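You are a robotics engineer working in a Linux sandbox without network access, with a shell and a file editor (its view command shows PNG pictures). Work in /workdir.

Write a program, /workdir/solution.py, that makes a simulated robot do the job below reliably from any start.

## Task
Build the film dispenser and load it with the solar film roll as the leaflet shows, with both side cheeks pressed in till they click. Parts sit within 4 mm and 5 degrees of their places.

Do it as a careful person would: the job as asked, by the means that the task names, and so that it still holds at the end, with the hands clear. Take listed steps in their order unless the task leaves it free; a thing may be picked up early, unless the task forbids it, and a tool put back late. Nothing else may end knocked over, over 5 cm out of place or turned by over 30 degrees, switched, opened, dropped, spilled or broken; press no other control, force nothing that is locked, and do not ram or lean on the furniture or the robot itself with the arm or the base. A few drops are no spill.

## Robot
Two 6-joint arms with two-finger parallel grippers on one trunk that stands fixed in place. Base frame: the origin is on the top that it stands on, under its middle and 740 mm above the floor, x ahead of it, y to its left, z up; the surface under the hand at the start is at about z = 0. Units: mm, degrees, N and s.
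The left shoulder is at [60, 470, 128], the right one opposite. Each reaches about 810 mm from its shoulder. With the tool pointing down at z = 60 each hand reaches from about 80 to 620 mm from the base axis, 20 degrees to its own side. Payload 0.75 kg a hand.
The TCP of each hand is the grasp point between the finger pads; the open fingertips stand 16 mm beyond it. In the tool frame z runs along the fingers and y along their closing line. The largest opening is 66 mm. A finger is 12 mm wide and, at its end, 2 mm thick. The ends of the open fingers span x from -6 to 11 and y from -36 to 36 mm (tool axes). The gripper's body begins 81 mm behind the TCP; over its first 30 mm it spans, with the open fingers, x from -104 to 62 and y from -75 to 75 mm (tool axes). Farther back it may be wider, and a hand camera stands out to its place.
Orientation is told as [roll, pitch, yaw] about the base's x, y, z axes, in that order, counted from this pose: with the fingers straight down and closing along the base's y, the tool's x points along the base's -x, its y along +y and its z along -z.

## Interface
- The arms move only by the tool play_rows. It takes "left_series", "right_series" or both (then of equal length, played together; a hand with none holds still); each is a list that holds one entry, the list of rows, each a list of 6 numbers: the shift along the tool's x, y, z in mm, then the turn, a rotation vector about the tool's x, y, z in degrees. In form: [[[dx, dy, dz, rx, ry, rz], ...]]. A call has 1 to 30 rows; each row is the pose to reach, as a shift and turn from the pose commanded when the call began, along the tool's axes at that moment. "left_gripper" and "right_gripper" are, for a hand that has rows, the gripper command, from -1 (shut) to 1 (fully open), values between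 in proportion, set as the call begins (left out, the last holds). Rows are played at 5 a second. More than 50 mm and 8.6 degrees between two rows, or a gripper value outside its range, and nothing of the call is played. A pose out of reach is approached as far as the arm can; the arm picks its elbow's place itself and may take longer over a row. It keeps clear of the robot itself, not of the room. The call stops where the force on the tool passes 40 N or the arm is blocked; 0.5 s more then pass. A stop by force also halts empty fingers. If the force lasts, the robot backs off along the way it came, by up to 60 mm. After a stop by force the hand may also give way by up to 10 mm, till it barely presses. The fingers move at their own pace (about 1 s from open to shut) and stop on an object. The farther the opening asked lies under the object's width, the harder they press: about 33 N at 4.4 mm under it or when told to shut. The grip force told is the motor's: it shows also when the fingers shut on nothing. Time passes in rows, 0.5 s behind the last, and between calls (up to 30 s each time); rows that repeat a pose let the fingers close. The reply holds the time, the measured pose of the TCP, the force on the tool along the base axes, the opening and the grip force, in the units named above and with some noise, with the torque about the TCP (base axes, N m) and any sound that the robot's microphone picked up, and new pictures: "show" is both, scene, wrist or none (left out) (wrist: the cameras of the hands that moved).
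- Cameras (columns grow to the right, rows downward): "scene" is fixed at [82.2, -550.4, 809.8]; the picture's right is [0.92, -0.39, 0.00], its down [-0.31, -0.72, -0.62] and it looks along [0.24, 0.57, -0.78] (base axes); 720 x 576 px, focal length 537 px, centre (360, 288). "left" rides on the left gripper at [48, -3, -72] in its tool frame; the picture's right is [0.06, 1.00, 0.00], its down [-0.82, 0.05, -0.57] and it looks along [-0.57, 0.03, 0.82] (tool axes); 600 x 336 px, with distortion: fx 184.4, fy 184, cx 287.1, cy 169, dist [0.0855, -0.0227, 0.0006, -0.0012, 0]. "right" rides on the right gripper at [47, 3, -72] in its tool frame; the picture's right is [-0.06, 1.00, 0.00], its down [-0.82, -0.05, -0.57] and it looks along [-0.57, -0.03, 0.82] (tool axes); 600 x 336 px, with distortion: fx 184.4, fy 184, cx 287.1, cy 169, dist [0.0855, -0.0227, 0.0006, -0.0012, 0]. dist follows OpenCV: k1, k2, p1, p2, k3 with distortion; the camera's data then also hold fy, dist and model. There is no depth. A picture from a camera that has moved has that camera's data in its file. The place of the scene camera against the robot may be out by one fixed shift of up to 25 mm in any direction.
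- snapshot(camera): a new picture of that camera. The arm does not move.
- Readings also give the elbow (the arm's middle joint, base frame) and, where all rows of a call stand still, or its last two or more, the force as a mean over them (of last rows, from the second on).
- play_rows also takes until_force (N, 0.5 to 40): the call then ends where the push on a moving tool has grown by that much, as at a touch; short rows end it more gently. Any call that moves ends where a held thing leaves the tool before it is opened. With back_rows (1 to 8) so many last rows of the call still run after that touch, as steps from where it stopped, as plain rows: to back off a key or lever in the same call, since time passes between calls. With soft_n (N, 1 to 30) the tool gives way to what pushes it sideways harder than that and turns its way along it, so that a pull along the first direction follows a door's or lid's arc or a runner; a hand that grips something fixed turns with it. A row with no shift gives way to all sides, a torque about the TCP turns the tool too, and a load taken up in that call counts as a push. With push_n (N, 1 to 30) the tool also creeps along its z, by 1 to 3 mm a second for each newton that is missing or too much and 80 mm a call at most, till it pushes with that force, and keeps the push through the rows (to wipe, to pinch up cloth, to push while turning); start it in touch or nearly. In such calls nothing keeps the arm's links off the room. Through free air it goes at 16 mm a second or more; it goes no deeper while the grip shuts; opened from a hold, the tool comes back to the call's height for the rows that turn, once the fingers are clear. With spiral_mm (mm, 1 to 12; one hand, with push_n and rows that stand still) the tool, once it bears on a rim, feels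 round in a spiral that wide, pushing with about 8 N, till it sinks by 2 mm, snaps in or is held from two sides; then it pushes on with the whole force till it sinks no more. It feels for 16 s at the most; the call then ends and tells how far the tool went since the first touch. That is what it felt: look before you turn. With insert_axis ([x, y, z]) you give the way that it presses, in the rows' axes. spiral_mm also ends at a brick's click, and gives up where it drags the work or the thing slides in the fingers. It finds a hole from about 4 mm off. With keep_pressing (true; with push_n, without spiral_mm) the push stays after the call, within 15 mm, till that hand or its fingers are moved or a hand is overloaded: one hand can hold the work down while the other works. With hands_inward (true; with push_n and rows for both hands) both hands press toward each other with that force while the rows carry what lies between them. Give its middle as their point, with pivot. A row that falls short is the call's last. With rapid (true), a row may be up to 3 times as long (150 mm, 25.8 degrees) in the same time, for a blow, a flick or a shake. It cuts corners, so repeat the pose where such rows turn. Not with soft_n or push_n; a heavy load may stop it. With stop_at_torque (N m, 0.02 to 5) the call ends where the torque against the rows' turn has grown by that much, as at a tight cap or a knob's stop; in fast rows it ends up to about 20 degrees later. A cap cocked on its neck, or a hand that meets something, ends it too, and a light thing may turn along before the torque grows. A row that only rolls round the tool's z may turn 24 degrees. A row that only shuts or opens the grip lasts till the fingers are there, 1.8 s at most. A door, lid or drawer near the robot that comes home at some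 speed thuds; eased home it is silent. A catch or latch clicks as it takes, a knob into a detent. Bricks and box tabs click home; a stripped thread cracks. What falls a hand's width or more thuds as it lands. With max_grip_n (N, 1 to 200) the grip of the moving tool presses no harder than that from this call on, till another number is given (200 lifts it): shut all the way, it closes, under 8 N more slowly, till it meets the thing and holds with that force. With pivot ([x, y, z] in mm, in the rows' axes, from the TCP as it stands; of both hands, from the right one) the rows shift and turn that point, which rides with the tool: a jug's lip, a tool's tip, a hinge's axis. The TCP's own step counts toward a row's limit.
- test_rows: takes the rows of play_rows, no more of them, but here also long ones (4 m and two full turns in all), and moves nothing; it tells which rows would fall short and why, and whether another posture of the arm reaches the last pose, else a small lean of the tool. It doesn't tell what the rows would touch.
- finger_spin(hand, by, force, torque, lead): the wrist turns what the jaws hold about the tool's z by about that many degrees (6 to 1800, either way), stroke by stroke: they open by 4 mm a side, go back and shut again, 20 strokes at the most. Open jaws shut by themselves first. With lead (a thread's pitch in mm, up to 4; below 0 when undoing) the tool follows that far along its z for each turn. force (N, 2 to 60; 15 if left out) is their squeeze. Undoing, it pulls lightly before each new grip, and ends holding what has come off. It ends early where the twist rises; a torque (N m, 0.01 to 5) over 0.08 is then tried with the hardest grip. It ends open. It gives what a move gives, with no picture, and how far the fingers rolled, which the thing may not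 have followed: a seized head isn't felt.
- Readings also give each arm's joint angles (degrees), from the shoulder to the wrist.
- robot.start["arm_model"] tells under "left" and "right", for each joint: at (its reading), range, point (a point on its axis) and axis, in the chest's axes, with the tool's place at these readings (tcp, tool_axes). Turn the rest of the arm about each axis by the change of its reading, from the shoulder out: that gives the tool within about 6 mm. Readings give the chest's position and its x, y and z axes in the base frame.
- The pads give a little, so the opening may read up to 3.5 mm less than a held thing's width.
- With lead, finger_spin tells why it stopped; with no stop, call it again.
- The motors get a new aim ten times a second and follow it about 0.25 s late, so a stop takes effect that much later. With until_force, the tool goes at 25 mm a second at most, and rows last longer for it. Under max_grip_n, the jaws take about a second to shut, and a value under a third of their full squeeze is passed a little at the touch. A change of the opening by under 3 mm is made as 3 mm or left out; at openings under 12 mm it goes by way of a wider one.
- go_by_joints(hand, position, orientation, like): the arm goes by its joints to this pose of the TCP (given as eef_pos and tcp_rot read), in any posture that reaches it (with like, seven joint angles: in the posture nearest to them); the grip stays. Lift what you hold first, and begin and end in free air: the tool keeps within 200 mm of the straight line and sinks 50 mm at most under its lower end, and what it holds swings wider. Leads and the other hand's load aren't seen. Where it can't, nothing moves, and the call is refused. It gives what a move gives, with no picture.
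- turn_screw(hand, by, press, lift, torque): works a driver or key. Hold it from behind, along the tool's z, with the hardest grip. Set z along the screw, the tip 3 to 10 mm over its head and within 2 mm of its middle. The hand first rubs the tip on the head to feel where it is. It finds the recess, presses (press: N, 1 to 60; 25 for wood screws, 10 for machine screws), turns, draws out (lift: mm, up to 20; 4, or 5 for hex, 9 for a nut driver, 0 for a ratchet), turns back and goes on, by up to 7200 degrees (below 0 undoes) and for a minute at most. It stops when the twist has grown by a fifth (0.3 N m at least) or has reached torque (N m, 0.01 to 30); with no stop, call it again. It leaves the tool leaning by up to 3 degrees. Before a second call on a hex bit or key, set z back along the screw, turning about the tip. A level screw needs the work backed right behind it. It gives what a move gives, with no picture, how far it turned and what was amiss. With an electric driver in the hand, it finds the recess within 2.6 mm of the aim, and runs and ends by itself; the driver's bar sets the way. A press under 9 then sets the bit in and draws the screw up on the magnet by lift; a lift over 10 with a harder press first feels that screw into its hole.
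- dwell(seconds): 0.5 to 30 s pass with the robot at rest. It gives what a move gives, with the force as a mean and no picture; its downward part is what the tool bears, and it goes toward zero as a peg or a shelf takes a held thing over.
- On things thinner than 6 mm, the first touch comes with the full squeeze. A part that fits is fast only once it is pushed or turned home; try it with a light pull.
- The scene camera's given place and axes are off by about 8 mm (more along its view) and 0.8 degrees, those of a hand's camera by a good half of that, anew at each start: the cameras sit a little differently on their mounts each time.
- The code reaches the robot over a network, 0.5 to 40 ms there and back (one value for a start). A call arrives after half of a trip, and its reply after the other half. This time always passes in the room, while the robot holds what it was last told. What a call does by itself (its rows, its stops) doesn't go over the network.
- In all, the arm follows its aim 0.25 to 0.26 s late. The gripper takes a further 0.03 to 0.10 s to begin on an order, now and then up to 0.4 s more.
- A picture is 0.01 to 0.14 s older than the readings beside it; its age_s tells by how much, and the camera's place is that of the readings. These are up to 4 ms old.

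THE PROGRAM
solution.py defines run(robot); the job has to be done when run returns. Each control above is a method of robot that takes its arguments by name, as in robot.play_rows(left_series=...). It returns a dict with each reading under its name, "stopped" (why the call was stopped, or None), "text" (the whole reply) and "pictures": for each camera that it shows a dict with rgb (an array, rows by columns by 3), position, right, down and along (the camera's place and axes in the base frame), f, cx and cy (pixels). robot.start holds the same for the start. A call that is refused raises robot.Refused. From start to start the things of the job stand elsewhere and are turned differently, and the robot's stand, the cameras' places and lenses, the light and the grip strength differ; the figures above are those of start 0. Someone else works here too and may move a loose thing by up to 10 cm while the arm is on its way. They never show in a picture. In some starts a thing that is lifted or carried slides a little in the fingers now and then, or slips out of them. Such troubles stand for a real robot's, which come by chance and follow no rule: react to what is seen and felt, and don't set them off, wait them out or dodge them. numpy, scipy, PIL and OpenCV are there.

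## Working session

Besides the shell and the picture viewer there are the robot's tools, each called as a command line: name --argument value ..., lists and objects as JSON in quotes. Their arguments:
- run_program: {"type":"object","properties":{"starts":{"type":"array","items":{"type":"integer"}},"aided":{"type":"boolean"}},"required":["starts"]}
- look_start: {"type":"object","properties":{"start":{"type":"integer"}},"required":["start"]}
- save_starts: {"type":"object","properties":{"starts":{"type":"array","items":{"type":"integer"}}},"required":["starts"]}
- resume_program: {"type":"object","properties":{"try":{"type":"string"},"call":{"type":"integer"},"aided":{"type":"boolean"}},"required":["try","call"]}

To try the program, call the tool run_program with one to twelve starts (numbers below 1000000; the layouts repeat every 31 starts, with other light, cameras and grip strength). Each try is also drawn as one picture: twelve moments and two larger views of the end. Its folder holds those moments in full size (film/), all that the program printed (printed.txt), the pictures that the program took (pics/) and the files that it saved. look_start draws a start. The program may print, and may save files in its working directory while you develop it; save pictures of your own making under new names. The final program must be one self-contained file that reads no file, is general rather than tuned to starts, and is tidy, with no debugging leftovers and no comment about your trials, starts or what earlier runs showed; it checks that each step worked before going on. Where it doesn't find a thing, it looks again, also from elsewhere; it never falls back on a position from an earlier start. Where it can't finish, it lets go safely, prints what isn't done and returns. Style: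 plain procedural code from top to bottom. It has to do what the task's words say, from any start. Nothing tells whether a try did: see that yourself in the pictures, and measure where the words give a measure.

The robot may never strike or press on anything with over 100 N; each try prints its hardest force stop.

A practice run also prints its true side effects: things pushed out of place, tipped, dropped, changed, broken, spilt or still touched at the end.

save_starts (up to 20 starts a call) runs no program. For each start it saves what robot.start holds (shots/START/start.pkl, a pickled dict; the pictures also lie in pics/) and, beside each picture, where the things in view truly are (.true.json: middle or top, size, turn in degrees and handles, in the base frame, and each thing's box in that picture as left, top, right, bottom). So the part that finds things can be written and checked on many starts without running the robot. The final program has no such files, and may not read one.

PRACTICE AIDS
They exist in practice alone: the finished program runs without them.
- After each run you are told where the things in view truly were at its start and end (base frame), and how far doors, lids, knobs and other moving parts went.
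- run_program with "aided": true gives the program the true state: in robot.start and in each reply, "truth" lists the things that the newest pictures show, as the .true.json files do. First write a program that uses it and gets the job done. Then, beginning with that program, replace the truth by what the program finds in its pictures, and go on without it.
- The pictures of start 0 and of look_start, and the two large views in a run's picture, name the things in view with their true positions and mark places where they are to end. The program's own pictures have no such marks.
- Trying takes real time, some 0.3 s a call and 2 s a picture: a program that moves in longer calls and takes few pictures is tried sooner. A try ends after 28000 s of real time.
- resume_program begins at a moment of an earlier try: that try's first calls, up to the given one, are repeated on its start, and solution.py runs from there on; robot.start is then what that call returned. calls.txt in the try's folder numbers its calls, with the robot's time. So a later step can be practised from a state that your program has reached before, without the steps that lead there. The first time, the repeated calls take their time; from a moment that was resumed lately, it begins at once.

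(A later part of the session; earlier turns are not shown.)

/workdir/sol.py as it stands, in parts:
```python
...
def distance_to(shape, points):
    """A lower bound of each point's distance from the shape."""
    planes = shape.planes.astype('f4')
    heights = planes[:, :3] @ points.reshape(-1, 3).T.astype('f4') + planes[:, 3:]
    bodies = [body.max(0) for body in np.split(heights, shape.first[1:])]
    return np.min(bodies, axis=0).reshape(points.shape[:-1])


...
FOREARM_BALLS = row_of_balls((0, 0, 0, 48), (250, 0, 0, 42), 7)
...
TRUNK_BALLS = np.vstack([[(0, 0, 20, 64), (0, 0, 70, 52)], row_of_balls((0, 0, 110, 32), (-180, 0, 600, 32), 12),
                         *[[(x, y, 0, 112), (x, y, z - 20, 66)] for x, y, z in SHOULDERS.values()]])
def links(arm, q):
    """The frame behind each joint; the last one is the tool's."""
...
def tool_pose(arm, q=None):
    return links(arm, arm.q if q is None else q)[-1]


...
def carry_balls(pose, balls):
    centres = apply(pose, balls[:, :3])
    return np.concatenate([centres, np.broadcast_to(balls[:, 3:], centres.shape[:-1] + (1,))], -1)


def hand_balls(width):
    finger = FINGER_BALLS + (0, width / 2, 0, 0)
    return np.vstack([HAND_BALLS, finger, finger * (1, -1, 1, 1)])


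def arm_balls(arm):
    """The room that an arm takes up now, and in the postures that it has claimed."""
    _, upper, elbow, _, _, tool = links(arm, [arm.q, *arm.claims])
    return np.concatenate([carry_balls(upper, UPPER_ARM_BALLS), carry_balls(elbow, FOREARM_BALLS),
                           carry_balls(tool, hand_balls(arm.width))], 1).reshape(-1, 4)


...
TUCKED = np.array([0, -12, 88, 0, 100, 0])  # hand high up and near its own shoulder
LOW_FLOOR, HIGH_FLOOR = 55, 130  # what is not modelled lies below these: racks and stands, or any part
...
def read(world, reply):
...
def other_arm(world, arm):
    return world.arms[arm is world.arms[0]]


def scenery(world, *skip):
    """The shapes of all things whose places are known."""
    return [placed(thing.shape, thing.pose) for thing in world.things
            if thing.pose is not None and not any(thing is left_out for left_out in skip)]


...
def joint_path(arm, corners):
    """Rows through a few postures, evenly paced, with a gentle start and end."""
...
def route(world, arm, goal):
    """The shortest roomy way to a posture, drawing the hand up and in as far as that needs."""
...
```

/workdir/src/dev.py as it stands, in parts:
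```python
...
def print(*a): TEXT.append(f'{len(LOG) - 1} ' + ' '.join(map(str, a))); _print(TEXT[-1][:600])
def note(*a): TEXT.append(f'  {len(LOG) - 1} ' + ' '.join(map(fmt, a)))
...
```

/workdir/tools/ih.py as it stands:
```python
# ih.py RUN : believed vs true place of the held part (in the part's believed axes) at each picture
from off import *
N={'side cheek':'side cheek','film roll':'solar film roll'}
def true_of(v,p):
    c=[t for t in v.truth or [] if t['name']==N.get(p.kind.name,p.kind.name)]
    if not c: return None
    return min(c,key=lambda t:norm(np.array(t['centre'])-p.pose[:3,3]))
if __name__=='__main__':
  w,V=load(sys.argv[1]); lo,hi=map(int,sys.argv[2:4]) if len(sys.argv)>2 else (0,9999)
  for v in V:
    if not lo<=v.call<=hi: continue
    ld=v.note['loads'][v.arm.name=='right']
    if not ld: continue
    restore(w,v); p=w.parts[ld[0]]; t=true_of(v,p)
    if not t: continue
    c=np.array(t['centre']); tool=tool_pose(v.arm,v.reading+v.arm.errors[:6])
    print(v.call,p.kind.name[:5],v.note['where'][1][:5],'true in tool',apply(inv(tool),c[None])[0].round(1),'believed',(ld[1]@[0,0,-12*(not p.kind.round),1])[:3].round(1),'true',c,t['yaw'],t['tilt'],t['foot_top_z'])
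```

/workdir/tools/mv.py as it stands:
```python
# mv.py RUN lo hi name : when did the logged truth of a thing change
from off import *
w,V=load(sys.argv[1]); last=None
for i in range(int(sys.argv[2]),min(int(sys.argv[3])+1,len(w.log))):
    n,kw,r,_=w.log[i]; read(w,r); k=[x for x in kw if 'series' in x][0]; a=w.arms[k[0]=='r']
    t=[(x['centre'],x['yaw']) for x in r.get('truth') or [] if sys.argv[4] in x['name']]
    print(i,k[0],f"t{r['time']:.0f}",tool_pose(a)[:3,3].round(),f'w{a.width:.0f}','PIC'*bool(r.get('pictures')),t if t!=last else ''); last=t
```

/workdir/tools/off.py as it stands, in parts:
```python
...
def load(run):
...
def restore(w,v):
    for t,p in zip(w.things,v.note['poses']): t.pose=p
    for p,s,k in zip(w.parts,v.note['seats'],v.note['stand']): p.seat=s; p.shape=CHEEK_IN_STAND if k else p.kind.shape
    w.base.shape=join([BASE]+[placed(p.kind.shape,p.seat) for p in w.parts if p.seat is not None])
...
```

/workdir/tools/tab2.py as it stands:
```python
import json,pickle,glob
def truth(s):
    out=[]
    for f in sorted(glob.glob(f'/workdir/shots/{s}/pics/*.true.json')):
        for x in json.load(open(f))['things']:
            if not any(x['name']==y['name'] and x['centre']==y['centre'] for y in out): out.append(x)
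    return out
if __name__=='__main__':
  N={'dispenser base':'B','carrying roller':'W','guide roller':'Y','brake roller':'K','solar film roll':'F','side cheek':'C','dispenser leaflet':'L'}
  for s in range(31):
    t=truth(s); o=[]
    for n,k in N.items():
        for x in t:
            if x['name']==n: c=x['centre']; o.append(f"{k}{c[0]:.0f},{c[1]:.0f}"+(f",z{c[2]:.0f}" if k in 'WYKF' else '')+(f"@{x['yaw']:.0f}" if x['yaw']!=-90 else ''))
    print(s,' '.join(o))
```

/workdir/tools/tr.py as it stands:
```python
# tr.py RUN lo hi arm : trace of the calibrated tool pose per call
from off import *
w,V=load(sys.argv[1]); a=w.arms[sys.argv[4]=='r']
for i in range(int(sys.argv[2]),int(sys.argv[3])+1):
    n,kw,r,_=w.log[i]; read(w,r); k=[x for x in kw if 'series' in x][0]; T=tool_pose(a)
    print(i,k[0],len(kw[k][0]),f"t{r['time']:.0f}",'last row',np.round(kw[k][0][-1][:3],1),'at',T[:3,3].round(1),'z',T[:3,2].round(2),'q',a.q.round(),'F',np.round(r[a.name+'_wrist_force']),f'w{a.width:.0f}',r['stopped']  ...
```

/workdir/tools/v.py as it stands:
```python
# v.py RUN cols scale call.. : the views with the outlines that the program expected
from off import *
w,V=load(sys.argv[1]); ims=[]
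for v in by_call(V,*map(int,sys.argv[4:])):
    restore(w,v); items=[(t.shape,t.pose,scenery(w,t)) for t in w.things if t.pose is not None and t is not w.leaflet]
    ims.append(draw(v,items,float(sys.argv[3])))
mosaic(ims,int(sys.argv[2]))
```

```bash
cd /workdir/tools; for f in mkset.py cases.py t8.py t9.py; do echo "## $f"; cat $f; done; ls -la ../view/*.pkl; for s in 2 13 14 16 19; do echo "== $s"; grep -v "locate\|above" ../runs/016_start$s/notes.txt | grep -B9 "^[0-9].*While" | cut -c1-140; done
```

```text
## mkset.py
# mkset.py RUN.. : cache the check_place views and the two-view sights of rods, with true poses
from sights import *
from ih import true_of
import copy
out=[]
def slim(v):
    u=copy.copy(v); u.arm=Record(name=v.arm.name,finger_margin=1.5,tint=v.arm.tint); u.note=None; u.truth=None; u.image=None; u.colours=None; return u
for run in sys.argv[1:]:
    w,V=load(run)
    for v in V:
        if 'check_place' not in v.note['where']: continue
        restore(w,v); tcp=tool_pose(v.arm,v.reading+v.arm.errors[:6])[:3,3]
        p=min([p for p in w.parts if p.pose is not None],key=lambda p:norm((p.pose[:3,3]-tcp)*(1,1,.1)) if not p.kind.round else norm(apply(inv(p.pose),tcp[None])[0]*(.2,1,.1)))
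        t=true_of(v,p)
        if not t: continue
        tp=shift(*t['centre'])@turn(Z,t['yaw'])
        if not p.kind.round: tp=tp@shift(0,0,12)
        if (inv(p.pose)@tp)[0,0]<0: tp=tp@turn(Z,180)
        out.append(Record(tag=f'{run[2:3]}_{run[9:]}:{v.call}',what='check',name=p.kind.name,stand=p.shape is CHEEK_IN_STAND,views=[slim(v)],pose=p.pose,true=tp,scen=scenery(w,p)))
    for a,b in pairs(V):
        restore(w,b); p,held=subject(w,a)
        if not p.kind.round: continue
        t=true_of(a,p) or true_of(b,p); tb=true_poses(w,'base',a.truth+b.truth)
        if not t or not tb: continue
        out.append(Record(tag=f'{run[2:3]}_{run[9:]}:{b.call}',what='held' if held else 'seated',name=p.kind.name,views=[slim(a),slim(b)],pose=p.pose,true=shift(*t['centre'])@turn(Z,t['yaw']),true_base=tb[0],base=w.base.pose,seats=[(q.kind.name,q.seat) for q in w.parts if q.seat is not None],scen=scenery(w,p,w.base)))
    print(run,len(out),flush=True)
pickle.dump(out,open('/workdir/view/set.pkl','wb'))
## cases.py
from off import *
KINDS={k.name:k for k,_ in STEPS}
def cases(*what):
    S=[c for c in pickle.load(open('/workdir/view/set.pkl','rb')) if c.what in what]
    for c in S: c.kind=KINDS[c.name]; c.shape=CHEEK_IN_STAND if getattr(c,'stand',0) else c.kind.shape
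    return S
def ready(c):
    for v in c.views:
        v.image=cv2.GaussianBlur(v.rgb.astype('f4'),(0,0),.7); v.colours=relative_colours(v.image,v.arm.tint)
    if c.what!='check': c.base_shape=join([BASE]+[placed(KINDS[n].shape,s) for n,s in c.seats])
    return c
def done(c):
    for v in c.views: v.image=v.colours=None
## t8.py
# t8.py name : plain fits of the cached cases of one kind, per run
from cases import *
from multiprocessing import Pool
import itertools
def job(i):
    c=ready(S[i])
    if c.what=='check':
        e=unstep(inv(c.pose)@c.true); t=c.true@shift(0,-e[1],0)
        f,=fit(c.views,[guess(c.shape,t,c.kind.spread_at_rest)],c.scen,trusted=c.views[0]); e=unstep(inv(t)@f.pose)
    else:
        tb=c.true_base@turn(Z,unstep(inv(c.true_base)@c.base)[5]); p=c.pose@shift(unstep(inv(c.pose)@c.base@inv(tb)@c.true)[0],0,0)
        f,g=fit(c.views,[guess(c.shape,p,c.kind.spread_in_hand),guess(c.base_shape,c.base,BASE_SPREAD)],c.scen,trusted=c.views[0])
        tb=c.true_base@turn(Z,unstep(inv(c.true_base)@g.pose)[5]); e=np.r_[(inv(g.pose)@f.pose)[:3,3]-(inv(tb)@c.true)[:3,3],0,0,0]
    done(c); return c.tag,c.what,np.r_[f.count,f.share,f.support,e[:3]]
S=[c for c in cases(*sys.argv[2:]) if c.name.startswith(sys.argv[1]) and (c.what!='check' or norm(unstep(inv(c.pose)@c.true)[[1,5]])<20)]
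with Pool(2) as P: R=P.map(job,range(len(S)),4)
for what in sys.argv[2:]:
  for k,g in itertools.groupby([r for r in R if r[1]==what and r[2][0]>0],lambda r:r[0].split(':')[0]):
    A=np.array([r[2] for r in g]); print(what,k,len(A),'share min/med',A[:,1].min().round(2),np.median(A[:,1]).round(2),'sup',A[:,2].min().round(2),np.median(A[:,2]).round(2),'err mean',A[:,3:].mean(0).round(1),'max',abs(A[:,3:]).max(0).round(1))
## t9.py
from cases import *
from multiprocessing import Pool
OFF=[(0,0,0),(-70,0,0),(-35,0,0),(-18,0,0),(18,0,0),(35,0,0),(70,0,0),(4,-8,10)]
def job(i):
    c=ready(S[i]); out=[]; w=Record(random=np.random.default_rng(i))
    tb=c.true_base@turn(Z,unstep(inv(c.true_base)@c.base)[5]); p=c.pose@shift(unstep(inv(c.pose)@c.base@inv(tb)@c.true)[0],0,0)
    for d in OFF:
        f,g=firm_fit(w,c.views,[guess(c.shape,p@shift(d[0],0,d[1])@turn(Y,d[2]),c.kind.spread_in_hand),guess(c.base_shape,c.base,BASE_SPREAD)],c.scen)
        tb=c.true_base@turn(Z,unstep(inv(c.true_base)@g.pose)[5]); e=(inv(g.pose)@f.pose)[:3,3]-(inv(tb)@c.true)[:3,3]
        out.append(np.r_[borne_out(f),f.count,f.share,f.support,e])
    done(c); return c.tag,c.name,np.array(out)
S=cases('held')[::int(sys.argv[1])]
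with Pool(2) as P: R=P.map(job,range(len(S)),2)
A=np.array([r[2] for r in R]); N=np.array([r[1] for r in R]); ok=norm(A[...,4:],axis=-1)<5; b=A[...,0]>0
for name in list(KINDS)[1:]:
    k=N==name; print(name[:5],k.sum(),'ok',(ok&b)[k].mean(0),'silent wrong',(~ok&b)[k].mean(0),'err',np.percentile(abs(A[k,0,4:]),[50,90,100],axis=0).ravel())
print([(R[i][0],R[i][1][:3],A[i,0].round(1)) for i in np.flatnonzero(~(ok&b)[:,0])])
pickle.dump(R,open('/workdir/view/prof.pkl','wb'))
-rw-r--r-- 1 agent agent   4260413 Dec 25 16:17 ../view/basefit.pkl
-rw-r--r-- 1 agent agent     30608 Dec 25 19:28 ../view/prof.pkl
-rw-r--r-- 1 agent agent 751469946 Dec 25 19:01 ../view/set.pkl
== 2
  100 PLAN side cheek right 0 lean/slide/roll 0 0 0 
  112 shut 26.0 -0.6 -0.5 -0.6 -0.3 -0.0 0.1
  118 part 1.0 -0.3 -0.1 -0.1 0.5 0.0 n178 b0 sh0.84 sup0.86 sd 0.2 0.1 0.2
  118 base 0.1 0.3 0.6 -0.1 0.1 0.0 n396 b0 sh0.86 sup0.89 sd 0.1 0.2 0.3
  118 miss 1.5 -0.5 -1.0 -0.0 0.4 -0.3
  122 part -0.4 0.4 0.6 -0.0 -0.6 0.1 n146 b0 sh0.88 sup0.92 sd 0.1 0.1 0.2
  122 base 0.3 0.3 0.7 -0.0 0.0 0.0 n345 b0 sh0.78 sup0.74 sd 0.1 0.2 0.3
  122 miss -0.2 -0.0 1.0 -0.1 -0.6 0.0
  123 enter 1.5 0.6 -0.2 0.1 -0.1 -0.2
125 While fitting the side cheek: something is in the way of the right hand.
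--
  264 part -0.4 0.8 0.1 0.0 0.0 -0.0 n163 b0 sh0.86 sup0.93 sd 0.9 0.1 0.4
  264 base -0.2 0.1 1.0 0.0 0.1 0.0 n487 b1 sh0.80 sup0.54 sd 0.7 0.1 0.2
  264 miss -0.6 0.1 -1.6 -0.1 -0.0 -0.1
  266 in -1.3 -0.0 0.7 
  271 part -0.4 -0.0 2.1 -0.0 0.4 0.0 n191 b0 sh0.95 sup0.97 sd 0.7 0.1 0.5
  271 base 1.0 -0.3 1.3 -0.1 0.1 0.1 n626 b0 sh0.81 sup0.71 sd 0.4 0.1 0.2
  271 seated -1.4 0.2 0.9 0.1 0.4 -0.1
  275 PLAN guide roller right 2 lean/slide/roll 0 0 0 
  289 shut 21.1 -0.2 -0.2 0.4 -0.1 0.4 0.0
290 While fitting the guide roller: the right hand has no clear way.
== 13
  128 part 0.4 0.1 -0.1 0.1 0.4 0.0 n187 b0 sh0.92 sup0.96 sd 0.2 0.1 0.2
  128 base -3.0 0.1 1.0 0.1 -0.1 0.1 n236 b5 sh0.64 sup0.39 sd 0.2 0.4 0.4
  128 miss 2.7 -0.5 -1.2 0.1 0.5 -0.2
  134 part -0.5 -0.2 0.1 -0.0 -0.2 0.0 n197 b0 sh0.93 sup0.97 sd 0.2 0.1 0.2
  134 base -0.7 -0.0 0.9 -0.0 -0.0 -0.0 n243 b1 sh0.64 sup0.38 sd 0.2 0.3 0.4
  134 miss 0.7 -0.9 0.7 0.1 -0.4 0.2
  135 enter -0.2 0.4 0.2 -0.0 -0.1 -0.2
  137 enter -0.2 2.8 4.9 0.8 0.5 -0.3
  138 enter 0.9 2.6 4.8 0.9 0.2 -0.5
140 While fitting the side cheek: something is in the way of the right hand.
--
  256 part -0.3 -0.4 0.4 -0.0 -0.0 -0.1 n144 b0 sh0.99 sup0.96 sd 1.1 0.1 0.4
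  256 base 0.0 -0.1 0.7 0.1 -0.2 0.0 n327 b0 sh0.74 sup0.63 sd 0.9 0.1 0.1
  256 miss 0.2 0.6 -1.4 -0.1 0.3 -0.0
  258 in 0.2 1.6 0.9 
  263 part -0.7 0.6 1.1 -0.0 0.3 -0.0 n150 b0 sh0.99 sup0.98 sd 1.1 0.1 1.1
  263 base -0.3 -0.1 0.5 0.0 -0.0 -0.0 n506 b0 sh0.78 sup0.65 sd 0.5 0.1 0.2
  263 seated -0.4 0.8 0.6 -0.0 0.3 0.0
  268 PLAN guide roller left 14 lean/slide/roll 20 0 0 
  279 shut 21.0 -0.4 -0.1 -0.1 -0.0 0.1 0.1
280 While fitting the guide roller: the left hand was stopped: stopped in row 8 (left hand): the held thing left the tool; the commanded pos
  295 PLAN guide roller left 14 lean/slide/roll 20 0 0 
  305 shut 21.1 0.1 -0.4 -0.6 -0.1 0.1 -0.1
308 While fitting the guide roller: the right hand found no place to look from.
== 14
  104 enter -0.3 2.0 -1.4 0.3 0.2 -0.0
  105 in 0.3 0.8 1.9 
  106 press 6 0.6 0.6 1.7 -0.7 -0.1 0.0 
  107 press 12 0.2 0.5 0.4 -0.9 0.3 0.3 heard: snap
  113 part -0.3 -0.2 1.2 0.2 0.2 0.1 n186 b0 sh0.93 sup0.90 sd 0.2 0.1 0.4
  113 base -0.2 -0.1 0.4 0.1 -0.1 -0.1 n166 b2 sh0.81 sup0.79 sd 0.2 0.4 0.6
  113 seated 0.1 0.2 0.7 0.0 0.3 0.1
  118 PLAN side cheek right 0 lean/slide/roll 0 0 0 
  128 shut 26.3 -0.3 -0.2 -0.0 -0.1 -0.0 -0.1
129 While fitting the side cheek: the right hand was stopped: stopped in row 10 (right hand): the held thing left the tool; the commanded po
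--
  365 part -0.2 -0.0 -0.3 0.0 0.0 -0.1 n58 b0.0 sh0.78 sup0.78 sd 1.0 1.1 1.5
  365 base 0.1 0.4 1.1 0.1 -0.0 0.0 n197 b0.0 sh0.81 sup0.58 sd 1.1 0.5 1.1
  365 miss -0.1 -0.2 1.4 0.1 -0.0 -0.1
  370 in 0.0 -0.2 -0.8 
  375 part 0.5 0.8 0.3 0.0 0.1 0.2 n129 b0 sh0.72 sup0.74 sd 1.0 0.1 0.8
  375 base 0.2 0.2 -0.3 0.1 -0.0 -0.2 n327 b0 sh0.84 sup0.86 sd 0.4 0.1 0.3
  375 seated 0.3 0.7 0.5 -0.1 0.1 0.4
  379 PLAN brake roller left 4 lean/slide/roll 5 0 0 
  390 shut 21.3 1.2 -1.9 -0.2 0.2 0.0 0.1
392 While fitting the brake roller: the left hand was stopped: stopped in row 7 (left hand): the held thing left the tool; the commanded pos
== 16
  80 miss 2.0 2.8 0.3 -0.0 0.2 0.4
  86 part 0.4 -0.4 1.1 0.0 0.1 -0.0 n225 b0 sh0.82 sup0.76 sd 0.2 0.1 0.2
  86 base 0.1 -0.2 0.6 -0.0 0.2 -0.0 n322 b0 sh0.88 sup0.82 sd 0.2 0.3 0.5
  86 miss -0.5 0.6 -3.3 0.2 0.4 0.2
  89 part -0.2 -0.1 0.4 -0.1 -0.1 0.0 n192 b0 sh0.84 sup0.75 sd 0.3 0.1 0.2
  89 base 0.2 0.1 0.8 -0.0 0.0 0.0 n286 b0 sh0.83 sup0.80 sd 0.2 0.3 0.4
  89 miss 0.2 1.3 2.7 0.0 -0.3 0.1
  90 enter -0.3 0.1 4.5 -0.3 -0.1 0.1
  91 enter -0.3 0.5 4.2 -0.2 -0.1 -0.1
93 While fitting the side cheek: something is in the way of the right hand.
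--
  161 part -0.3 0.0 -0.2 0.0 0.0 -0.0 n186 b0 sh0.88 sup0.94 sd 0.2 0.1 0.2
  161 base -3.8 -0.1 0.6 -0.1 -0.0 0.1 n229 b2 sh0.69 sup0.46 sd 0.2 0.3 0.4
  161 miss 2.7 -0.4 -1.1 0.2 0.4 -0.1
  167 part 0.3 -0.1 0.2 0.0 0.0 0.0 n180 b0 sh0.88 sup0.96 sd 0.2 0.1 0.2
  167 base 0.0 0.1 0.8 -0.1 -0.0 -0.1 n246 b1 sh0.70 sup0.60 sd 0.1 0.3 0.4
  167 miss 0.5 -0.5 0.4 -0.0 -0.2 -0.1
  168 enter -1.3 0.3 -2.3 -0.2 0.1 0.2
  169 enter 0.2 3.4 3.0 0.6 0.6 -0.2
  170 enter 0.5 2.4 3.2 0.7 0.4 0.0
172 While fitting the side cheek: something is in the way of the right hand.
--
  308 miss 0.7 -0.4 5.1 0.0 -0.3 -0.3
  314 part -0.2 0.2 -0.5 0.0 -0.3 -0.1 n143 b0 sh0.95 sup0.98 sd 1.0 0.1 0.6
  314 base 0.3 0.1 0.4 -0.1 0.0 0.0 n367 b0 sh0.70 sup0.65 sd 0.9 0.1 0.2
  314 miss -0.6 -0.3 1.3 0.1 -0.5 0.0
  316 in -0.3 -0.5 1.2 
  321 part 0.3 -0.1 1.3 0.0 0.3 0.2 n172 b0 sh0.99 sup0.91 sd 0.9 0.1 0.6
  321 base -0.2 -0.1 0.8 -0.1 0.1 -0.1 n596 b0 sh0.78 sup0.64 sd 0.5 0.1 0.2
  321 seated 0.4 -0.1 0.4 0.1 0.2 0.3
  326 PLAN film roll right 0 lean/slide/roll 0 0 0 
338 While fitting the film roll: something is in the way of the right hand.
  348 PLAN film roll right 21 lean/slide/roll 10 0 0 
357 While fitting the film roll: something is in the way of the right hand.
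  370 PLAN film roll right 36 lean/slide/roll 0 0 0 
379 While fitting the film roll: something is in the way of the right hand.
== 19
  91 miss -2.9 0.1 -0.4 -0.2 -0.1 0.1
  97 part 0.3 0.0 0.3 0.0 0.1 0.0 n170 b0 sh0.85 sup0.97 sd 0.2 0.1 0.2
  97 base 0.2 -0.1 0.5 0.0 0.0 -0.0 n158 b12 sh0.66 sup0.43 sd 0.3 0.3 0.5
  97 miss -0.1 0.3 -3.6 -0.2 0.3 -0.1
  103 part -0.8 -0.7 0.1 -0.1 0.1 0.0 n179 b0 sh0.89 sup0.95 sd 0.2 0.1 0.2
  103 base 0.1 -0.1 0.6 0.1 0.1 -0.0 n258 b6 sh0.85 sup0.85 sd 0.1 0.3 0.4
  103 miss 0.3 0.1 -0.2 -0.1 -0.2 0.0
  104 enter -2.7 -2.4 -0.9 -0.2 0.5 -0.1
  105 enter -2.2 0.7 4.6 0.2 -0.2 -0.1
107 While fitting the side cheek: something is in the way of the right hand.
--
  328 part -0.1 -0.2 0.6 0.0 -0.1 0.1 n179 b0 sh0.95 sup0.88 sd 0.8 0.1 0.4
  328 base -0.4 -0.0 1.0 0.2 0.1 -0.0 n449 b0 sh0.80 sup0.70 sd 0.6 0.1 0.2
  328 miss 0.4 -0.2 0.4 -0.1 -0.2 0.2
  330 in -0.2 0.9 3.7 
  335 part 0.7 0.5 1.8 0.0 -0.1 -0.1 n155 b0 sh0.99 sup0.98 sd 0.8 0.1 0.7
  335 base 1.6 -0.4 1.1 0.0 0.2 0.1 n595 b0 sh0.82 sup0.74 sd 0.4 0.1 0.3
  335 seated -1.0 1.0 0.7 -0.0 -0.3 -0.2
  338 PLAN guide roller right 0 lean/slide/roll 0 0 0 
  349 shut 21.0 -0.8 -0.2 -0.4 -0.1 0.3 0.2
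350 While fitting the guide roller: the right hand has no clear way.
```

```bash
cd /workdir/tools; ./py tr.py 016_start14 127 131 r | cut -c1-260; ./py mv.py 016_start14 126 140 cheek; ./py tr.py 016_start14 389 394 l | cut -c1-260; ./py mv.py 016_start14 388 402 brake;  ./py tr.py 016_start13 279 281 l | cut -c1-260; ./py mv.py 016_start13 278 288 guide; ./py tr.py 016_start18 269 273 l | cut -c1-260; ./py mv.py 016_start18 268 282 guide
```

```text
127 r 1 t330 last row [-0.  0.  0.] at [ 406.2 -342.6   89.4] z [-0. -0. -1.] q [ 20.   8. 108.  -0.  65. -70.] F [ 2.  0. -0.] w39 
128 r 7 t332 last row [-0.  0.  0.] at [ 406.5 -342.9   89.6] z [-0.   -0.01 -1.  ] q [ 20.   8. 108.  -0.  65. -70.] F [0. 0. 0.] w26 
129 r 11 t335 last row [  2.4  -1.  -70.7] at [ 405.4 -343.2  160.4] z [-0.01 -0.01 -1.  ] q [ 20.   3.  99.  -0.  78. -70.] F [1. 1. 1.] w0 stopped in row 10 (right hand): the held thing left the tool; the commanded pose is now the measured one
130 r 7 t337 last row [0. 0. 0.] at [ 405.3 -343.4  160.3] z [-0.01 -0.01 -1.  ] q [ 20.   3.  99.  -0.  78. -70.] F [1. 1. 0.] w8 
131 r 11 t340 last row [  2.2  -0.5 -70. ] at [ 405.6 -342.8  227.8] z [-0.01 -0.01 -1.  ] q [ 20.   2.  88.  -0.  91. -70.] F [ 0. -0. -2.] w8 
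126 r t329 [ 406. -343.   89.] w39  [([244.0, 98.0, 69.0], -92.0), ([405.0, -345.0, 69.0], -90.0)]
127 r t330 [ 406. -343.   89.] w39 PIC 
128 r t332 [ 407. -343.   90.] w26  
129 r t335 [ 405. -343.  160.] w0  [([244.0, 98.0, 69.0], -92.0), ([398.0, -345.0, 75.0], -90.0)]
130 r t337 [ 405. -343.  160.] w8  
131 r t340 [ 406. -343.  228.] w8  
132 r t342 [ 406. -343.  228.] w66  
133 r t347 [ 361. -469.  307.] w66  
134 r t352 [ 393. -309.  183.] w66  
135 r t353 [ 393. -309.  183.] w66 PIC 
136 r t358 [ 370. -339.  177.] w66  
137 r t362 [ 363. -359.  189.] w66  
138 r t363 [ 363. -359.  189.] w66 PIC 
139 r t368 [ 381. -333.  187.] w66  
140 r t368 [ 381. -333.  187.] w66 PIC 
389 l 1 t884 last row [0. 0. 0.] at [369.4 301.4  28.8] z [ 0.    0.08 -1.  ] q [ -31.   12.  115.    5.   55. -124.] F [ 2. -2. -0.] w34 
390 l 7 t886 last row [0. 0. 0.] at [369.3 301.4  28.8] z [ 0.    0.08 -1.  ] q [ -31.   12.  115.    5.   55. -124.] F [ 2. -2. -0.] w21 
391 l 11 t889 last row [ -4.8  -1.1 -70.8] at [368.7 301.4  94.4] z [-0.01  0.09 -1.  ] q [ -31.    6.  109.    4.   68. -123.] F [ 2. -0. -2.] w21 
392 l 21 t892 last row [ 141.7   47.4 -147.1] at [351.2 292.9 238.4] z [ 0.05 -0.   -1.  ] q [ -32.   -5.   94.    1.   89. -118.] F [ 1. -1.  2.] w0 stopped in row 7 (left hand): the held thing left the tool; the commanded pose is now the measured one heard: 
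393 l 7 t894 last row [-0.  0.  0.] at [351.2 292.9 238.2] z [ 0.05 -0.   -1.  ] q [ -32.   -5.   94.    1.   89. -118.] F [ 2. -2.  2.] w8 
394 l 7 t896 last row [-0.  0.  0.] at [351.2 292.9 238. ] z [ 0.05 -0.   -1.  ] q [ -32.   -5.   94.    1.   89. -117.] F [ 3. -1.  1.] w66 
388 l t883 [369. 301.  29.] w34  [([368.0, 300.0, 20.0], -90.0)]
389 l t884 [369. 301.  29.] w34 PIC 
390 l t886 [369. 301.  29.] w21  
391 l t889 [369. 301.  94.] w21  [([367.0, 300.0, 85.0], -90.0)]
392 l t892 [351. 293. 238.] w0  [([410.0, 295.0, 26.0], -79.0)]
393 l t894 [351. 293. 238.] w8  
394 l t896 [351. 293. 238.] w66  
395 l t901 [361. 470. 305.] w66  
396 l t906 [367. 282. 192.] w66  
397 l t907 [367. 282. 192.] w66 PIC 
398 l t911 [366. 269. 177.] w66  
399 l t915 [375. 250. 178.] w66  
400 l t918 [381. 227. 189.] w66  
401 l t919 [381. 227. 189.] w66 PIC 
402 l t923 [368. 273. 184.] w66  
279 l 7 t652 last row [0. 0. 0.] at [266.8 248.7  29.6] z [-0.    0.34 -0.94] q [ -54.   13.  117.   12.   67. -151.] F [-1.  0.  0.] w21 
280 l 11 t655 last row [-23.7   4.5 -66.3] at [265.9 248.5  89.4] z [-0.    0.34 -0.94] q [ -55.    6.  112.   12.   78. -148.] F [ 0. -1.  0.] w0 stopped in row 8 (left hand): the held thing left the tool; the commanded pose is now the measured one
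281 l 7 t657 last row [ 0. -0. -0.] at [265.6 248.4  89.3] z [-0.    0.34 -0.94] q [ -55.    6.  112.   12.   78. -149.] F [ 0. -2.  1.] w8 
278 l t650 [266. 249.  29.] w34 PIC [([263.0, 250.0, 20.0], -90.0)]
279 l t652 [267. 249.  30.] w21  [([262.0, 250.0, 20.0], -90.0)]
280 l t655 [266. 249.  89.] w0  [([263.0, 249.0, 20.0], -90.0)]
281 l t657 [266. 248.  89.] w8  
282 l t660 [266. 225. 154.] w8  
283 l t662 [266. 225. 155.] w66  
284 l t667 [361. 469. 308.] w66  
285 l t671 [311. 207. 191.] w66  
286 l t672 [311. 207. 191.] w66 PIC 
287 l t677 [261. 252. 210.] w66  
288 l t680 [227. 285. 194.] w66  
269 l 7 t605 last row [-0.2  0.  21.1] at [360.6 252.6  30.5] z [-0.   -0.01 -1.  ] q [ -36.   13.  113.   -0.   54. -126.] F [-0.  0. -1.] w34 
270 l 1 t606 last row [-0. -0.  0.] at [360.6 252.6  30.6] z [-0.   -0.01 -1.  ] q [ -36.   13.  113.   -0.   54. -126.] F [-2.  1. -1.] w34 
271 l 7 t608 last row [-0. -0.  0.] at [361.3 251.9  30.7] z [ 0.   -0.01 -1.  ] q [ -36.   13.  113.   -0.   54. -126.] F [ 3. -3. -0.] w21 
272 l 11 t611 last row [  2.1  -1.9 -72.1] at [362.7 251.8 101.6] z [ 0.   -0.01 -1.  ] q [ -36.    7.  106.   -0.   67. -126.] F [-1.  1. -0.] w0 stopped in row 9 (left hand): the held thing left the tool; the commanded pose is now the measured one
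273 l 7 t613 last row [ 0.  0. -0.] at [362.7 251.7 101.7] z [ 0.   -0.01 -1.  ] q [ -36.    7.  106.   -0.   67. -126.] F [-1. -0. -0.] w8 
268 l t603 [359. 252.  51.] w34  [([363.0, 250.0, 20.0], -90.0)]
269 l t605 [361. 253.  30.] w34  
270 l t606 [361. 253.  31.] w34 PIC 
271 l t608 [361. 252.  31.] w21  
272 l t611 [363. 252. 102.] w0  
273 l t613 [363. 252. 102.] w8  
274 l t616 [363. 253. 170.] w8  
275 l t618 [363. 253. 170.] w66  
276 l t623 [362. 470. 307.] w66  
277 l t627 [400. 333. 240.] w66  
278 l t630 [371. 211. 182.] w66  
279 l t631 [371. 211. 182.] w66 PIC 
280 l t636 [365. 279. 188.] w66  
281 l t640 [368. 292. 205.] w66  
282 l t641 [368. 292. 205.] w66 PIC 
```

```bash
cd /workdir/tools; grep -v "locate\|above" ../runs/016_start3/notes.txt | tail -32 | head -22 | cut -c1-140; ./py tr.py 016_start3 322 331 r | cut -c1-200;  ./py tr.py 016_start3 326 331 l | cut -c1-200; cat > /tmp/t2.py <<'EOF'
from off import *
def state(run,call):
    w,V=load(run); v=[v for v in V if v.call<=call][-1]; restore(w,v); w.floor=LOW_FLOOR
    for a,l in zip(w.arms,v.note['loads']):
        if l: a.load,a.grip=w.parts[l[0]],l[1]
    read(w,w.log[call][2]); return w,V
def parts_gap(w,arm,q,floor):
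    _,_,elbow,_,_,tool=links(arm,q); balls=np.concatenate([carry_balls(elbow,FOREARM_BALLS),carry_balls(tool,hand_balls(arm.width))],-2); c=balls[...,:3]
    R=np.vstack([TRUNK_BALLS,arm_balls(other_arm(w,arm))]); n=len(TRUNK_BALLS)
    d=norm(c[...,None,:]-R[:,:3],axis=-1)-R[:,3]-10-balls[...,3:]
    return dict(floor=(c[...,2]-floor-balls[...,3]).min(-1),trunk=d[...,:n].min((-1,-2)),other=d[...,n:].min((-1,-2)),scen=np.min([(distance_to(s,c)-balls[...,3]).min(-1) for s in scenery(w,arm.load)],0))
if __name__=='__main__':
    w,V=state('016_start3',331)
    for a in w.arms:
        print(a.name,a.q.round(),tool_pose(a)[:3,3].round(),parts_gap(w,a,a.q,55), route(w,a,TUCKED) is not None)
    a=w.arms[1]; p=joint_path(a,np.array([a.q,np.r_[a.q[0],TUCKED[1:5],a.q[5]],TUCKED]))
    for k,v in parts_gap(w,a,p,55).items(): print(k,v.round())
EOF
cp /tmp/t2.py st.py; ./py st.py
```

```text
  284 part 0.3 0.2 0.4 0.0 0.1 -0.1 n48 b0.0 sh0.80 sup0.80 sd 1.2 1.2 1.5
  284 base -0.1 -0.1 -0.3 0.1 -0.0 -0.0 n257 b0.0 sh0.75 sup0.55 sd 1.1 1.2 1.2
  284 miss -0.1 -0.0 0.5 -0.0 -0.0 0.0
  289 in 0.4 0.8 -0.7 
  294 part -0.1 -0.1 -1.2 0.0 -0.3 0.3 n130 b0 sh0.76 sup0.77 sd 0.7 0.1 0.8
  294 base -0.5 -0.3 0.8 0.3 -0.1 -0.1 n387 b0 sh0.77 sup0.67 sd 0.4 0.1 0.3
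  294 seated 0.5 0.6 -2.0 -0.3 -0.2 0.4
  298 PLAN brake roller left 0 lean/slide/roll 0 0 0 
  311 shut 21.2 -1.5 1.1 1.0 -0.4 -0.4 0.1
  320 part -0.2 1.3 -0.2 0.0 -0.3 -0.2 n141 b0 sh0.98 sup0.98 sd 1.1 0.1 0.5
  320 base 0.3 0.2 0.6 0.1 0.0 -0.1 n312 b0 sh0.77 sup0.70 sd 1.0 0.1 0.5
  320 miss 0.3 0.1 0.2 0.6 -0.2 -0.4
  324 part -0.1 0.1 -0.2 0.0 -0.3 -0.0 n140 b0 sh0.90 sup0.95 sd 1.0 0.1 0.6
  324 base -0.3 -0.2 0.5 0.1 0.1 -0.0 n296 b0 sh0.70 sup0.66 sd 0.9 0.1 0.3
  324 miss 0.3 -0.5 -1.2 0.0 -0.2 0.2
  326 in 0.1 -0.2 -0.4 
  331 part -0.1 -0.2 -0.5 0.0 -0.6 0.5 n148 b0 sh0.84 sup0.83 sd 1.2 0.1 0.8
  331 base 0.8 0.4 1.3 0.1 0.0 0.1 n496 b0 sh0.77 sup0.75 sd 0.4 0.1 0.4
  331 seated -0.9 -0.3 -1.8 -0.1 -0.6 0.4
331 While fitting the brake roller: the right hand has no clear way.
331 While fitting the brake roller: the right hand has no clear way.
331 While fitting the brake roller: the right hand has no clear way.
322 l 6 t754 last row [-0.6 -0.4 13.1] at [ 82.6 -57.  344.2] z [ 0.36  0.53 -0.76] q [ 99.  -8.  86. -28.  73. 155.] F [-1.  4.  2.] w66 
323 l 1 t755 last row [ 0.  0. -0.] at [ 82.7 -57.  344.2] z [ 0.36  0.53 -0.76] q [ 99.  -8.  86. -28.  73. 155.] F [-1.  4.  3.] w66 
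324 r 1 t756 last row [0. 0. 0.] at [ 82.6 -57.  344.4] z [ 0.36  0.53 -0.76] q [ 99.  -8.  86. -28.  73. 155.] F [-0.  4.  2.] w66 
325 l 6 t758 last row [-1.4 -0.5 15.4] at [ 82.6 -57.1 344.3] z [ 0.36  0.53 -0.76] q [ 99.  -8.  86. -28.  73. 155.] F [-0.  3.  2.] w66 
326 l 6 t760 last row [-0.7 -0.1 14.4] at [ 82.7 -57.2 344.3] z [ 0.36  0.53 -0.76] q [ 99.  -8.  86. -28.  73. 155.] F [-0.  2.  2.] w66 
327 l 7 t762 last row [-0. -0.  0.] at [ 82.7 -57.3 344.3] z [ 0.36  0.53 -0.76] q [ 99.  -8.  86. -28.  73. 155.] F [0. 2. 0.] w66 
328 l 10 t764 last row [  4.    1.6 -70.5] at [ 82.7 -57.4 344.4] z [ 0.36  0.53 -0.76] q [ 99.  -8.  86. -28.  73. 155.] F [-2.  2.  1.] w66 
329 l 7 t767 last row [0. 0. 0.] at [ 82.8 -57.5 344.4] z [ 0.36  0.53 -0.76] q [ 99.  -8.  86. -28.  73. 155.] F [0. 2. 1.] w66 
330 l 1 t768 last row [0. 0. 0.] at [ 83.  -57.7 344.3] z [ 0.36  0.53 -0.76] q [ 99.  -8.  86. -28.  73. 155.] F [0. 2. 1.] w66 
331 r 1 t769 last row [0. 0. 0.] at [ 83.  -57.7 344.4] z [ 0.36  0.53 -0.76] q [ 99.  -8.  86. -28.  73. 155.] F [-0.  3.  0.] w66 
326 l 6 t760 last row [-0.7 -0.1 14.4] at [212.4  -3.4 120.3] z [-0. -0. -1.] q [-72.  30.  68.  -0.  82.  20.] F [ 1. -2. -1.] w21 
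327 l 7 t762 last row [-0. -0.  0.] at [211.8  -3.6 120.5] z [-0. -0. -1.] q [-72.  29.  68.  -0.  82.  20.] F [ 0. -1. -0.] w30 
328 l 10 t764 last row [  4.    1.6 -70.5] at [211.3  -2.7 194.2] z [-0.   -0.01 -1.  ] q [-72.  29.  55.  -0.  96.  20.] F [-2.  6. -3.] w30 
329 l 7 t767 last row [0. 0. 0.] at [211.3  -2.6 194.1] z [-0.   -0.01 -1.  ] q [-72.  29.  55.  -0.  96.  20.] F [ 1. -4.  2.] w66 
330 l 1 t768 last row [0. 0. 0.] at [211.3  -2.6 194. ] z [-0.   -0.01 -1.  ] q [-72.  29.  55.  -0.  96.  20.] F [ 1. -4.  2.] w66 
331 r 1 t769 last row [0. 0. 0.] at [211.3  -2.6 194. ] z [-0.   -0.01 -1.  ] q [-72.  29.  55.  -0.  96.  20.] F [ 2. -4.  1.] w66 
left [-72.  29.  55.  -0.  96.  20.] [211.  -3. 194.] {'floor': np.float64(122.81886207180483), 'trunk': np.float64(142.1640798675467), 'other': np.float64(42.86321767681177), 'scen': np.float64(82.47593688964844)} True
right [ 99.  -8.  86. -28.  73. 155.] [ 83. -58. 344.] {'floor': np.float64(254.94443347107722), 'trunk': np.float64(84.26113091895249), 'other': np.float64(42.86321767681177), 'scen': np.float64(207.31787109375)} False
floor [252. 244. 238. 234. 232. 232. 234. 235. 235. 234. 234. 234. 234. 234. 234. 234. 234. 234. 234. 235. 235. 235. 236. 236. 236.]
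trunk [ 84.  85.  86.  88.  91.  96. 102. 114. 131. 151. 175. 202. 202. 202. 202. 202. 202. 202. 202. 202. 202. 202. 202. 202. 202.]
other [ 42.  46.  57.  73.  84.  95. 107.  89.  63.  40.  23.  12.  12.  25.  45.  70.  96. 124. 151. 176. 202. 228. 254. 279. 287.]
scen [208. 205. 193. 194. 193. 193. 199. 196. 172. 164. 160. 160. 160. 160. 160. 160. 160. 168. 181. 193. 198. 211. 206. 229. 237.]
```

```bash
cd /workdir/tools; ./py tr.py 016_start13 305 312 l | cut -c1-200; ./py tr.py 016_start13 307 316 r | cut -c1-200;  ./py tr.py 016_start16 332 340 r | cut -c1-200; ./py tr.py 016_start16 354 357 r | cut -c1-200; ./py tr.py 016_start16 376 379 r | cut -c1-200; grep -A70 "326 PLAN" ../runs/016_start16/notes.txt | cut -c1-140 | head -40; ./py mv.py 016_start16 330 402 film | grep "\[(" 
```

```text
305 l 7 t723 last row [-0.  0. -0.] at [266.9 246.5  29.8] z [-0.    0.34 -0.94] q [ -54.   13.  116.   12.   68. -151.] F [ 2. -2.  0.] w21 
306 l 11 t726 last row [-22.8   4.7 -66.4] at [266.9 245.8  98.7] z [-0.01  0.34 -0.94] q [ -54.    6.  111.   11.   80. -148.] F [ 3. -3. -1.] w21 
307 l 19 t731 last row [ 135.1   39.6 -158.6] at [232.1  65.1 206.8] z [ 0.12 -0.04 -0.99] q [-69.  13.  78.   5.  85. -71.] F [-2.  4. -3.] w21 
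308 l 18 t735 last row [  34.1 -173.5   50.6] at [ 196.7 -114.7  151.1] z [ 0.17 -0.29 -0.94] q [-79.  40.  47.   6.  75. -19.] F [ 1. -9. -1.] w21 
309 l 6 t767 last row [ -6.8  -0.7 -22.8] at [ 196.8 -113.9  176.3] z [ 0.17 -0.29 -0.94] q [-79.  40.  41.   6.  80. -19.] F [ 2. -9.  2.] w21 
310 l 14 t771 last row [ 120.   307.5 -153.1] at [402.9 180.5 276. ] z [ 0.17 -0.09 -0.98] q [-41.  11.  67.   3.  91.  -9.] F [ 6. -6.  1.] w21 
311 l 14 t774 last row [178.4 214.5 -64.8] at [361.1 471.9 307.3] z [ 0.07 -0.   -1.  ] q [  1. -12.  88.  -0. 100.   1.] F [-1. -0. -3.] w21 
312 l 14 t778 last row [  28.2 -369.    62. ] at [318.8  94.9 260.7] z [ 0.15 -0.13 -0.98] q [-57.  12.  69.   3.  88. -14.] F [-3.  5. -3.] w21 
307 l 19 t731 last row [ 135.1   39.6 -158.6] at [ 361.2 -470.7  308.5] z [ 0.08  0.01 -1.  ] q [ -0. -12.  88.   0. 100.  -0.] F [ 1. -0.  0.] w66 
308 l 18 t735 last row [  34.1 -173.5   50.6] at [ 361.2 -470.7  308.5] z [ 0.08  0.01 -1.  ] q [ -0. -12.  88.   0. 100.  -0.] F [-1. -0. -0.] w66 
309 l 6 t767 last row [ -6.8  -0.7 -22.8] at [ 361.2 -470.7  308.5] z [ 0.08  0.01 -1.  ] q [ -0. -12.  88.   0. 100.  -0.] F [ 0.  1. -0.] w66 
310 l 14 t771 last row [ 120.   307.5 -153.1] at [ 361.2 -470.7  308.5] z [ 0.08  0.01 -1.  ] q [ -0. -12.  88.   0. 100.  -0.] F [ 1. -0. -0.] w66 
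311 l 14 t774 last row [178.4 214.5 -64.8] at [ 361.2 -470.7  308.6] z [ 0.08  0.01 -1.  ] q [ -0. -12.  88.   0. 100.  -0.] F [-0.  0.  1.] w66 
312 l 14 t778 last row [  28.2 -369.    62. ] at [ 361.2 -470.7  308.6] z [ 0.08  0.01 -1.  ] q [ -0. -12.  88.   0. 100.  -0.] F [-0.  0.  1.] w66 
313 l 14 t782 last row [ -40.7 -225.8  114.9] at [ 361.2 -470.7  308.6] z [ 0.08  0.01 -1.  ] q [ -0. -12.  88.   0. 100.  -0.] F [-0. -0. -0.] w66 
314 r 12 t801 last row [171.3 183.3  30.4] at [ 177.8 -293.6  261.8] z [ 0.55  0.04 -0.83] q [ 88. -36. 122. -34.  90.  38.] F [0. 3. 4.] w66 
315 r 11 t804 last row [ 35.1  85.5 -38.8] at [  84.4 -270.1  240.1] z [ 0.51  0.6  -0.62] q [134. -49. 140. -52.  85.  58.] F [-1. -2. -1.] w66 
316 r 1 t805 last row [-0.  0. -0.] at [  84.4 -270.1  240.1] z [ 0.51  0.6  -0.62] q [134. -49. 140. -52.  85.  58.] F [ 0. -2.  0.] w66 
332 r 6 t773 last row [-2.2 -0.5 29.7] at [ 166.4 -345.    80.8] z [ 0.05 -0.01 -1.  ] q [  52.  -32.  149.   -3.   62. -121.] F [1. 0. 2.] w66 
333 r 4 t773 last row [-0.5  0.4  5.2] at [ 166.4 -344.9   80.6] z [ 0.05 -0.01 -1.  ] q [  52.  -32.  149.   -3.   62. -121.] F [-0.  0.  3.] w66 
334 r 4 t774 last row [-0.5  0.5  5. ] at [ 166.3 -345.    80.5] z [ 0.05 -0.01 -1.  ] q [  52.  -32.  149.   -3.   62. -120.] F [ 0. -1.  3.] w66 
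335 r 4 t775 last row [-0.4  0.4  4.9] at [ 166.3 -345.1   80.4] z [ 0.05 -0.01 -1.  ] q [  52.  -32.  149.   -3.   62. -121.] F [ 2. -0.  3.] w66 
336 r 1 t776 last row [ 0. -0.  0.] at [ 166.2 -345.1   80.3] z [ 0.05 -0.   -1.  ] q [  52.  -32.  149.   -3.   62. -120.] F [-0.  0.  2.] w66 
337 r 6 t776 last row [-0.2 -0.3 15.7] at [ 166.2 -345.2   80.1] z [ 0.05 -0.01 -1.  ] q [  52.  -32.  149.   -3.   62. -120.] F [ 0. -1.  2.] w66 
338 r 6 t778 last row [0. 0. 0.] at [ 164.3 -347.9   81.9] z [ 0.04 -0.01 -1.  ] q [  52.  -33.  149.   -3.   63. -121.] F [0. 1. 2.] w66 
339 r 18 t782 last row [ 134.3   17.8 -146.1] at [ 293.5 -374.3  230.5] z [ 0.05 -0.01 -1.  ] q [ 24. -22. 112.  -2.  88. -53.] F [-4. -1. -3.] w66 
340 r 17 t786 last row [ 76.1 -81.7 -94.5] at [ 359.6 -468.2  325.2] z [ 0.06 -0.01 -1.  ] q [  1. -11.  84.  -1. 104.   0.] F [ 2. -0.  2.] w66 
354 r 5 t826 last row [ 4.  -0.8 28.9] at [ 168.2 -346.    75.6] z [-0.13  0.01 -0.99] q [  42.  -26.  146.    6.   65. -135.] F [-0. -1. -0.] w66 
355 r 1 t826 last row [-0.  0.  0.] at [ 168.2 -345.9   75.6] z [-0.13  0.01 -0.99] q [  42.  -26.  146.    6.   65. -135.] F [-1. -1. -0.] w66 
356 r 7 t827 last row [ 4.5 -0.6 20.4] at [ 169.4 -345.2   71.6] z [-0.12  0.02 -0.99] q [  42.  -26.  147.    6.   64. -135.] F [1. 0. 3.] w66 
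357 r 6 t828 last row [ 0.  0. -0.] at [ 165.4 -348.    73.3] z [-0.14  0.01 -0.99] q [  42.  -26.  147.    6.   65. -135.] F [ 1.  1. -0.] w66 
376 r 5 t888 last row [ 1.1 -1.3 29.9] at [ 175.4 -345.8   76.6] z [ 0.01 -0.   -1.  ] q [  48.  -29.  148.   -0.   61. -128.] F [-1. -1. -1.] w66 
377 r 1 t888 last row [-0.  0. -0.] at [ 175.5 -345.8   76.7] z [ 0.01 -0.   -1.  ] q [  47.  -29.  148.   -0.   61. -128.] F [-1. -0. -1.] w66 
378 r 7 t890 last row [ 1.7 -0.1 20.9] at [ 177.  -346.3   65.4] z [ 0.01  0.   -1.  ] q [  47.  -28.  149.   -0.   58. -128.] F [0. 0. 3.] w66 
379 r 5 t891 last row [ 0. -0. -0.] at [ 175.8 -348.1   64.9] z [ 0.   -0.01 -1.  ] q [  47.  -28.  149.   -0.   59. -128.] F [ 3.  2. -2.] w66 
  326 PLAN film roll right 0 lean/slide/roll 0 0 0 
  330 above 3.3 0.1 -2.4 0.0 -0.1 0.7 n87 b0 sh0.92 sup0.92 sd 2.4 0.1 1.1
  336 above 1.6 -0.1 0.3 0.0 0.3 -0.0 n85 b1 sh0.88 sup0.76 sd 2.7 0.1 0.8
338 While fitting the film roll: something is in the way of the right hand.
  347 locate film roll 107.9 -424.3 25.0 -3.9 2.3 116.7 n36 b27 sh0.33 sup0.30 sd 2.5 2.8 5.1
  347 locate film roll 172.1 -346.7 33.7 -3.6 0.1 174.3 n248 b0 sh0.83 sup0.81 sd 0.8 0.7 1.0
  347 locate film roll 172.1 -346.4 33.7 -3.5 0.4 174.2 n238 b0 sh0.80 sup0.77 sd 0.8 0.7 1.1
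  347 locate film roll 330.3 -82.7 70.5 -0.0 -0.0 -72.3 n8 b45.0 sh0.10 sup0.10 sd 5.6 4.2 4.1
  348 PLAN film roll right 21 lean/slide/roll 10 0 0 
  352 above 2.2 -0.4 -1.3 0.0 0.0 0.4 n79 b0 sh0.89 sup0.80 sd 2.8 0.1 1.0
  355 above 0.0 0.0 0.0 0.0 0.0 0.0 n0 b0.0 sh0.00 sup0.00 sd 5.0 8.0 2.0
357 While fitting the film roll: something is in the way of the right hand.
  368 locate film roll 21.4 -393.8 25.2 0.9 -2.1 53.1 n23 b62 sh0.19 sup0.17 sd 2.5 4.2 5.4
  368 locate film roll 174.2 -346.2 33.7 0.0 -0.0 173.8 n268 b0 sh0.90 sup0.89 sd 0.9 0.7 0.8
  368 locate film roll 173.4 -346.1 33.9 -1.3 0.0 173.9 n262 b0 sh0.88 sup0.86 sd 0.9 0.7 0.9
  368 locate film roll 330.6 -84.8 68.2 0.5 0.6 -75.5 n9 b0.0 sh0.82 sup0.69 sd 4.0 6.0 5.8
  370 PLAN film roll right 36 lean/slide/roll 0 0 0 
  374 above -0.9 0.2 -1.5 0.0 0.2 1.3 n78 b0 sh0.84 sup0.76 sd 2.5 0.2 1.1
  377 above -2.2 0.2 0.9 0.0 0.5 -0.0 n75 b2 sh0.80 sup0.64 sd 2.7 0.1 0.8
379 While fitting the film roll: something is in the way of the right hand.
  390 locate film roll 288.0 -128.0 31.0 0.0 0.0 60.0 n0 b0.0 sh0.00 sup0.00 sd 12.0 8.0 8.0
  390 locate film roll 173.9 -346.6 34.7 0.1 -0.0 174.1 n248 b0 sh0.86 sup0.83 sd 1.1 0.7 0.9
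  390 locate film roll 173.8 -346.6 34.8 -0.1 -0.0 174.1 n247 b0 sh0.85 sup0.83 sd 1.1 0.7 0.9
  390 locate film roll 331.2 -74.5 73.8 0.0 0.0 -75.6 n0 b20.0 sh0.00 sup0.00 sd 12.0 8.0 8.0
  392 PLAN film roll right 56 lean/slide/roll 20 0 0 
  396 above -5.0 -0.1 -1.3 -0.0 0.5 1.1 n64 b2 sh0.82 sup0.71 sd 2.9 0.1 0.9
  399 above 0.0 0.0 0.0 0.0 0.0 0.0 n0 b0.0 sh0.00 sup0.00 sd 5.0 8.0 2.0
  402 above 0.0 0.0 0.0 0.0 0.0 0.0 n0 b0.0 sh0.00 sup0.00 sd 5.0 8.0 2.0
  403 shut 53.1 0.1 -0.3 -0.5 0.2 -0.1 -0.2
  409 part 0.1 0.0 -0.1 -0.0 -0.0 -0.0 n72 b0.0 sh0.80 sup0.67 sd 1.1 1.1 1.5
  409 base 0.2 -0.3 0.5 0.0 0.1 -0.1 n237 b0.0 sh0.74 sup0.64 sd 1.2 1.1 1.1
  409 miss 8.6 1.0 -2.6 0.3 4.2 -1.3
  415 part 0.2 0.5 -0.3 0.0 -0.2 -0.5 n72 b0.0 sh0.77 sup0.72 sd 1.2 1.2 1.4
  415 base -0.0 0.1 0.9 0.1 -0.0 0.1 n256 b0.0 sh0.70 sup0.64 sd 1.2 1.1 1.1
  415 miss -0.4 0.1 0.8 -0.2 -0.3 -0.3
  418 part 0.5 -1.0 0.9 -0.0 -1.2 -0.5 n57 b0.0 sh0.70 sup0.74 sd 1.1 1.2 1.6
  418 base 0.2 -0.5 0.8 0.0 -0.1 -0.0 n209 b0.0 sh0.74 sup0.67 sd 1.1 1.1 1.1
  418 miss 2.3 -2.0 1.2 0.2 -1.3 -0.7
  424 part -0.4 0.7 -0.9 0.0 0.4 0.2 n61 b1.0 sh0.80 sup0.80 sd 1.1 1.2 1.6
  424 base -0.4 0.5 0.9 0.1 -0.0 -0.1 n231 b0.0 sh0.75 sup0.70 sd 1.1 1.1 1.1
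330 r t770 [ 168. -345.  105.] w66 PIC [([163.0, -346.0, 33.0], -7.0)]
```

```bash
cd /workdir/tools; ./py v.py 016_start16 2 1.3 331 334 351 354 373 376
```

```text
Traceback (most recent call last):
  File "/workdir/tools/v.py", line 4, in <module>
    for v in by_call(V,*map(int,sys.argv[4:])):
             ~~~~~~~^^^^^^^^^^^^^^^^^^^^^^^^^^
  File "/workdir/tools/off.py", line 28, in by_call
    def by_call(V,*calls): return [next(v for v in V if v.call==c) for c in calls]
                                   ~~~~^^^^^^^^^^^^^^^^^^^^^^^^^^^
StopIteration
```

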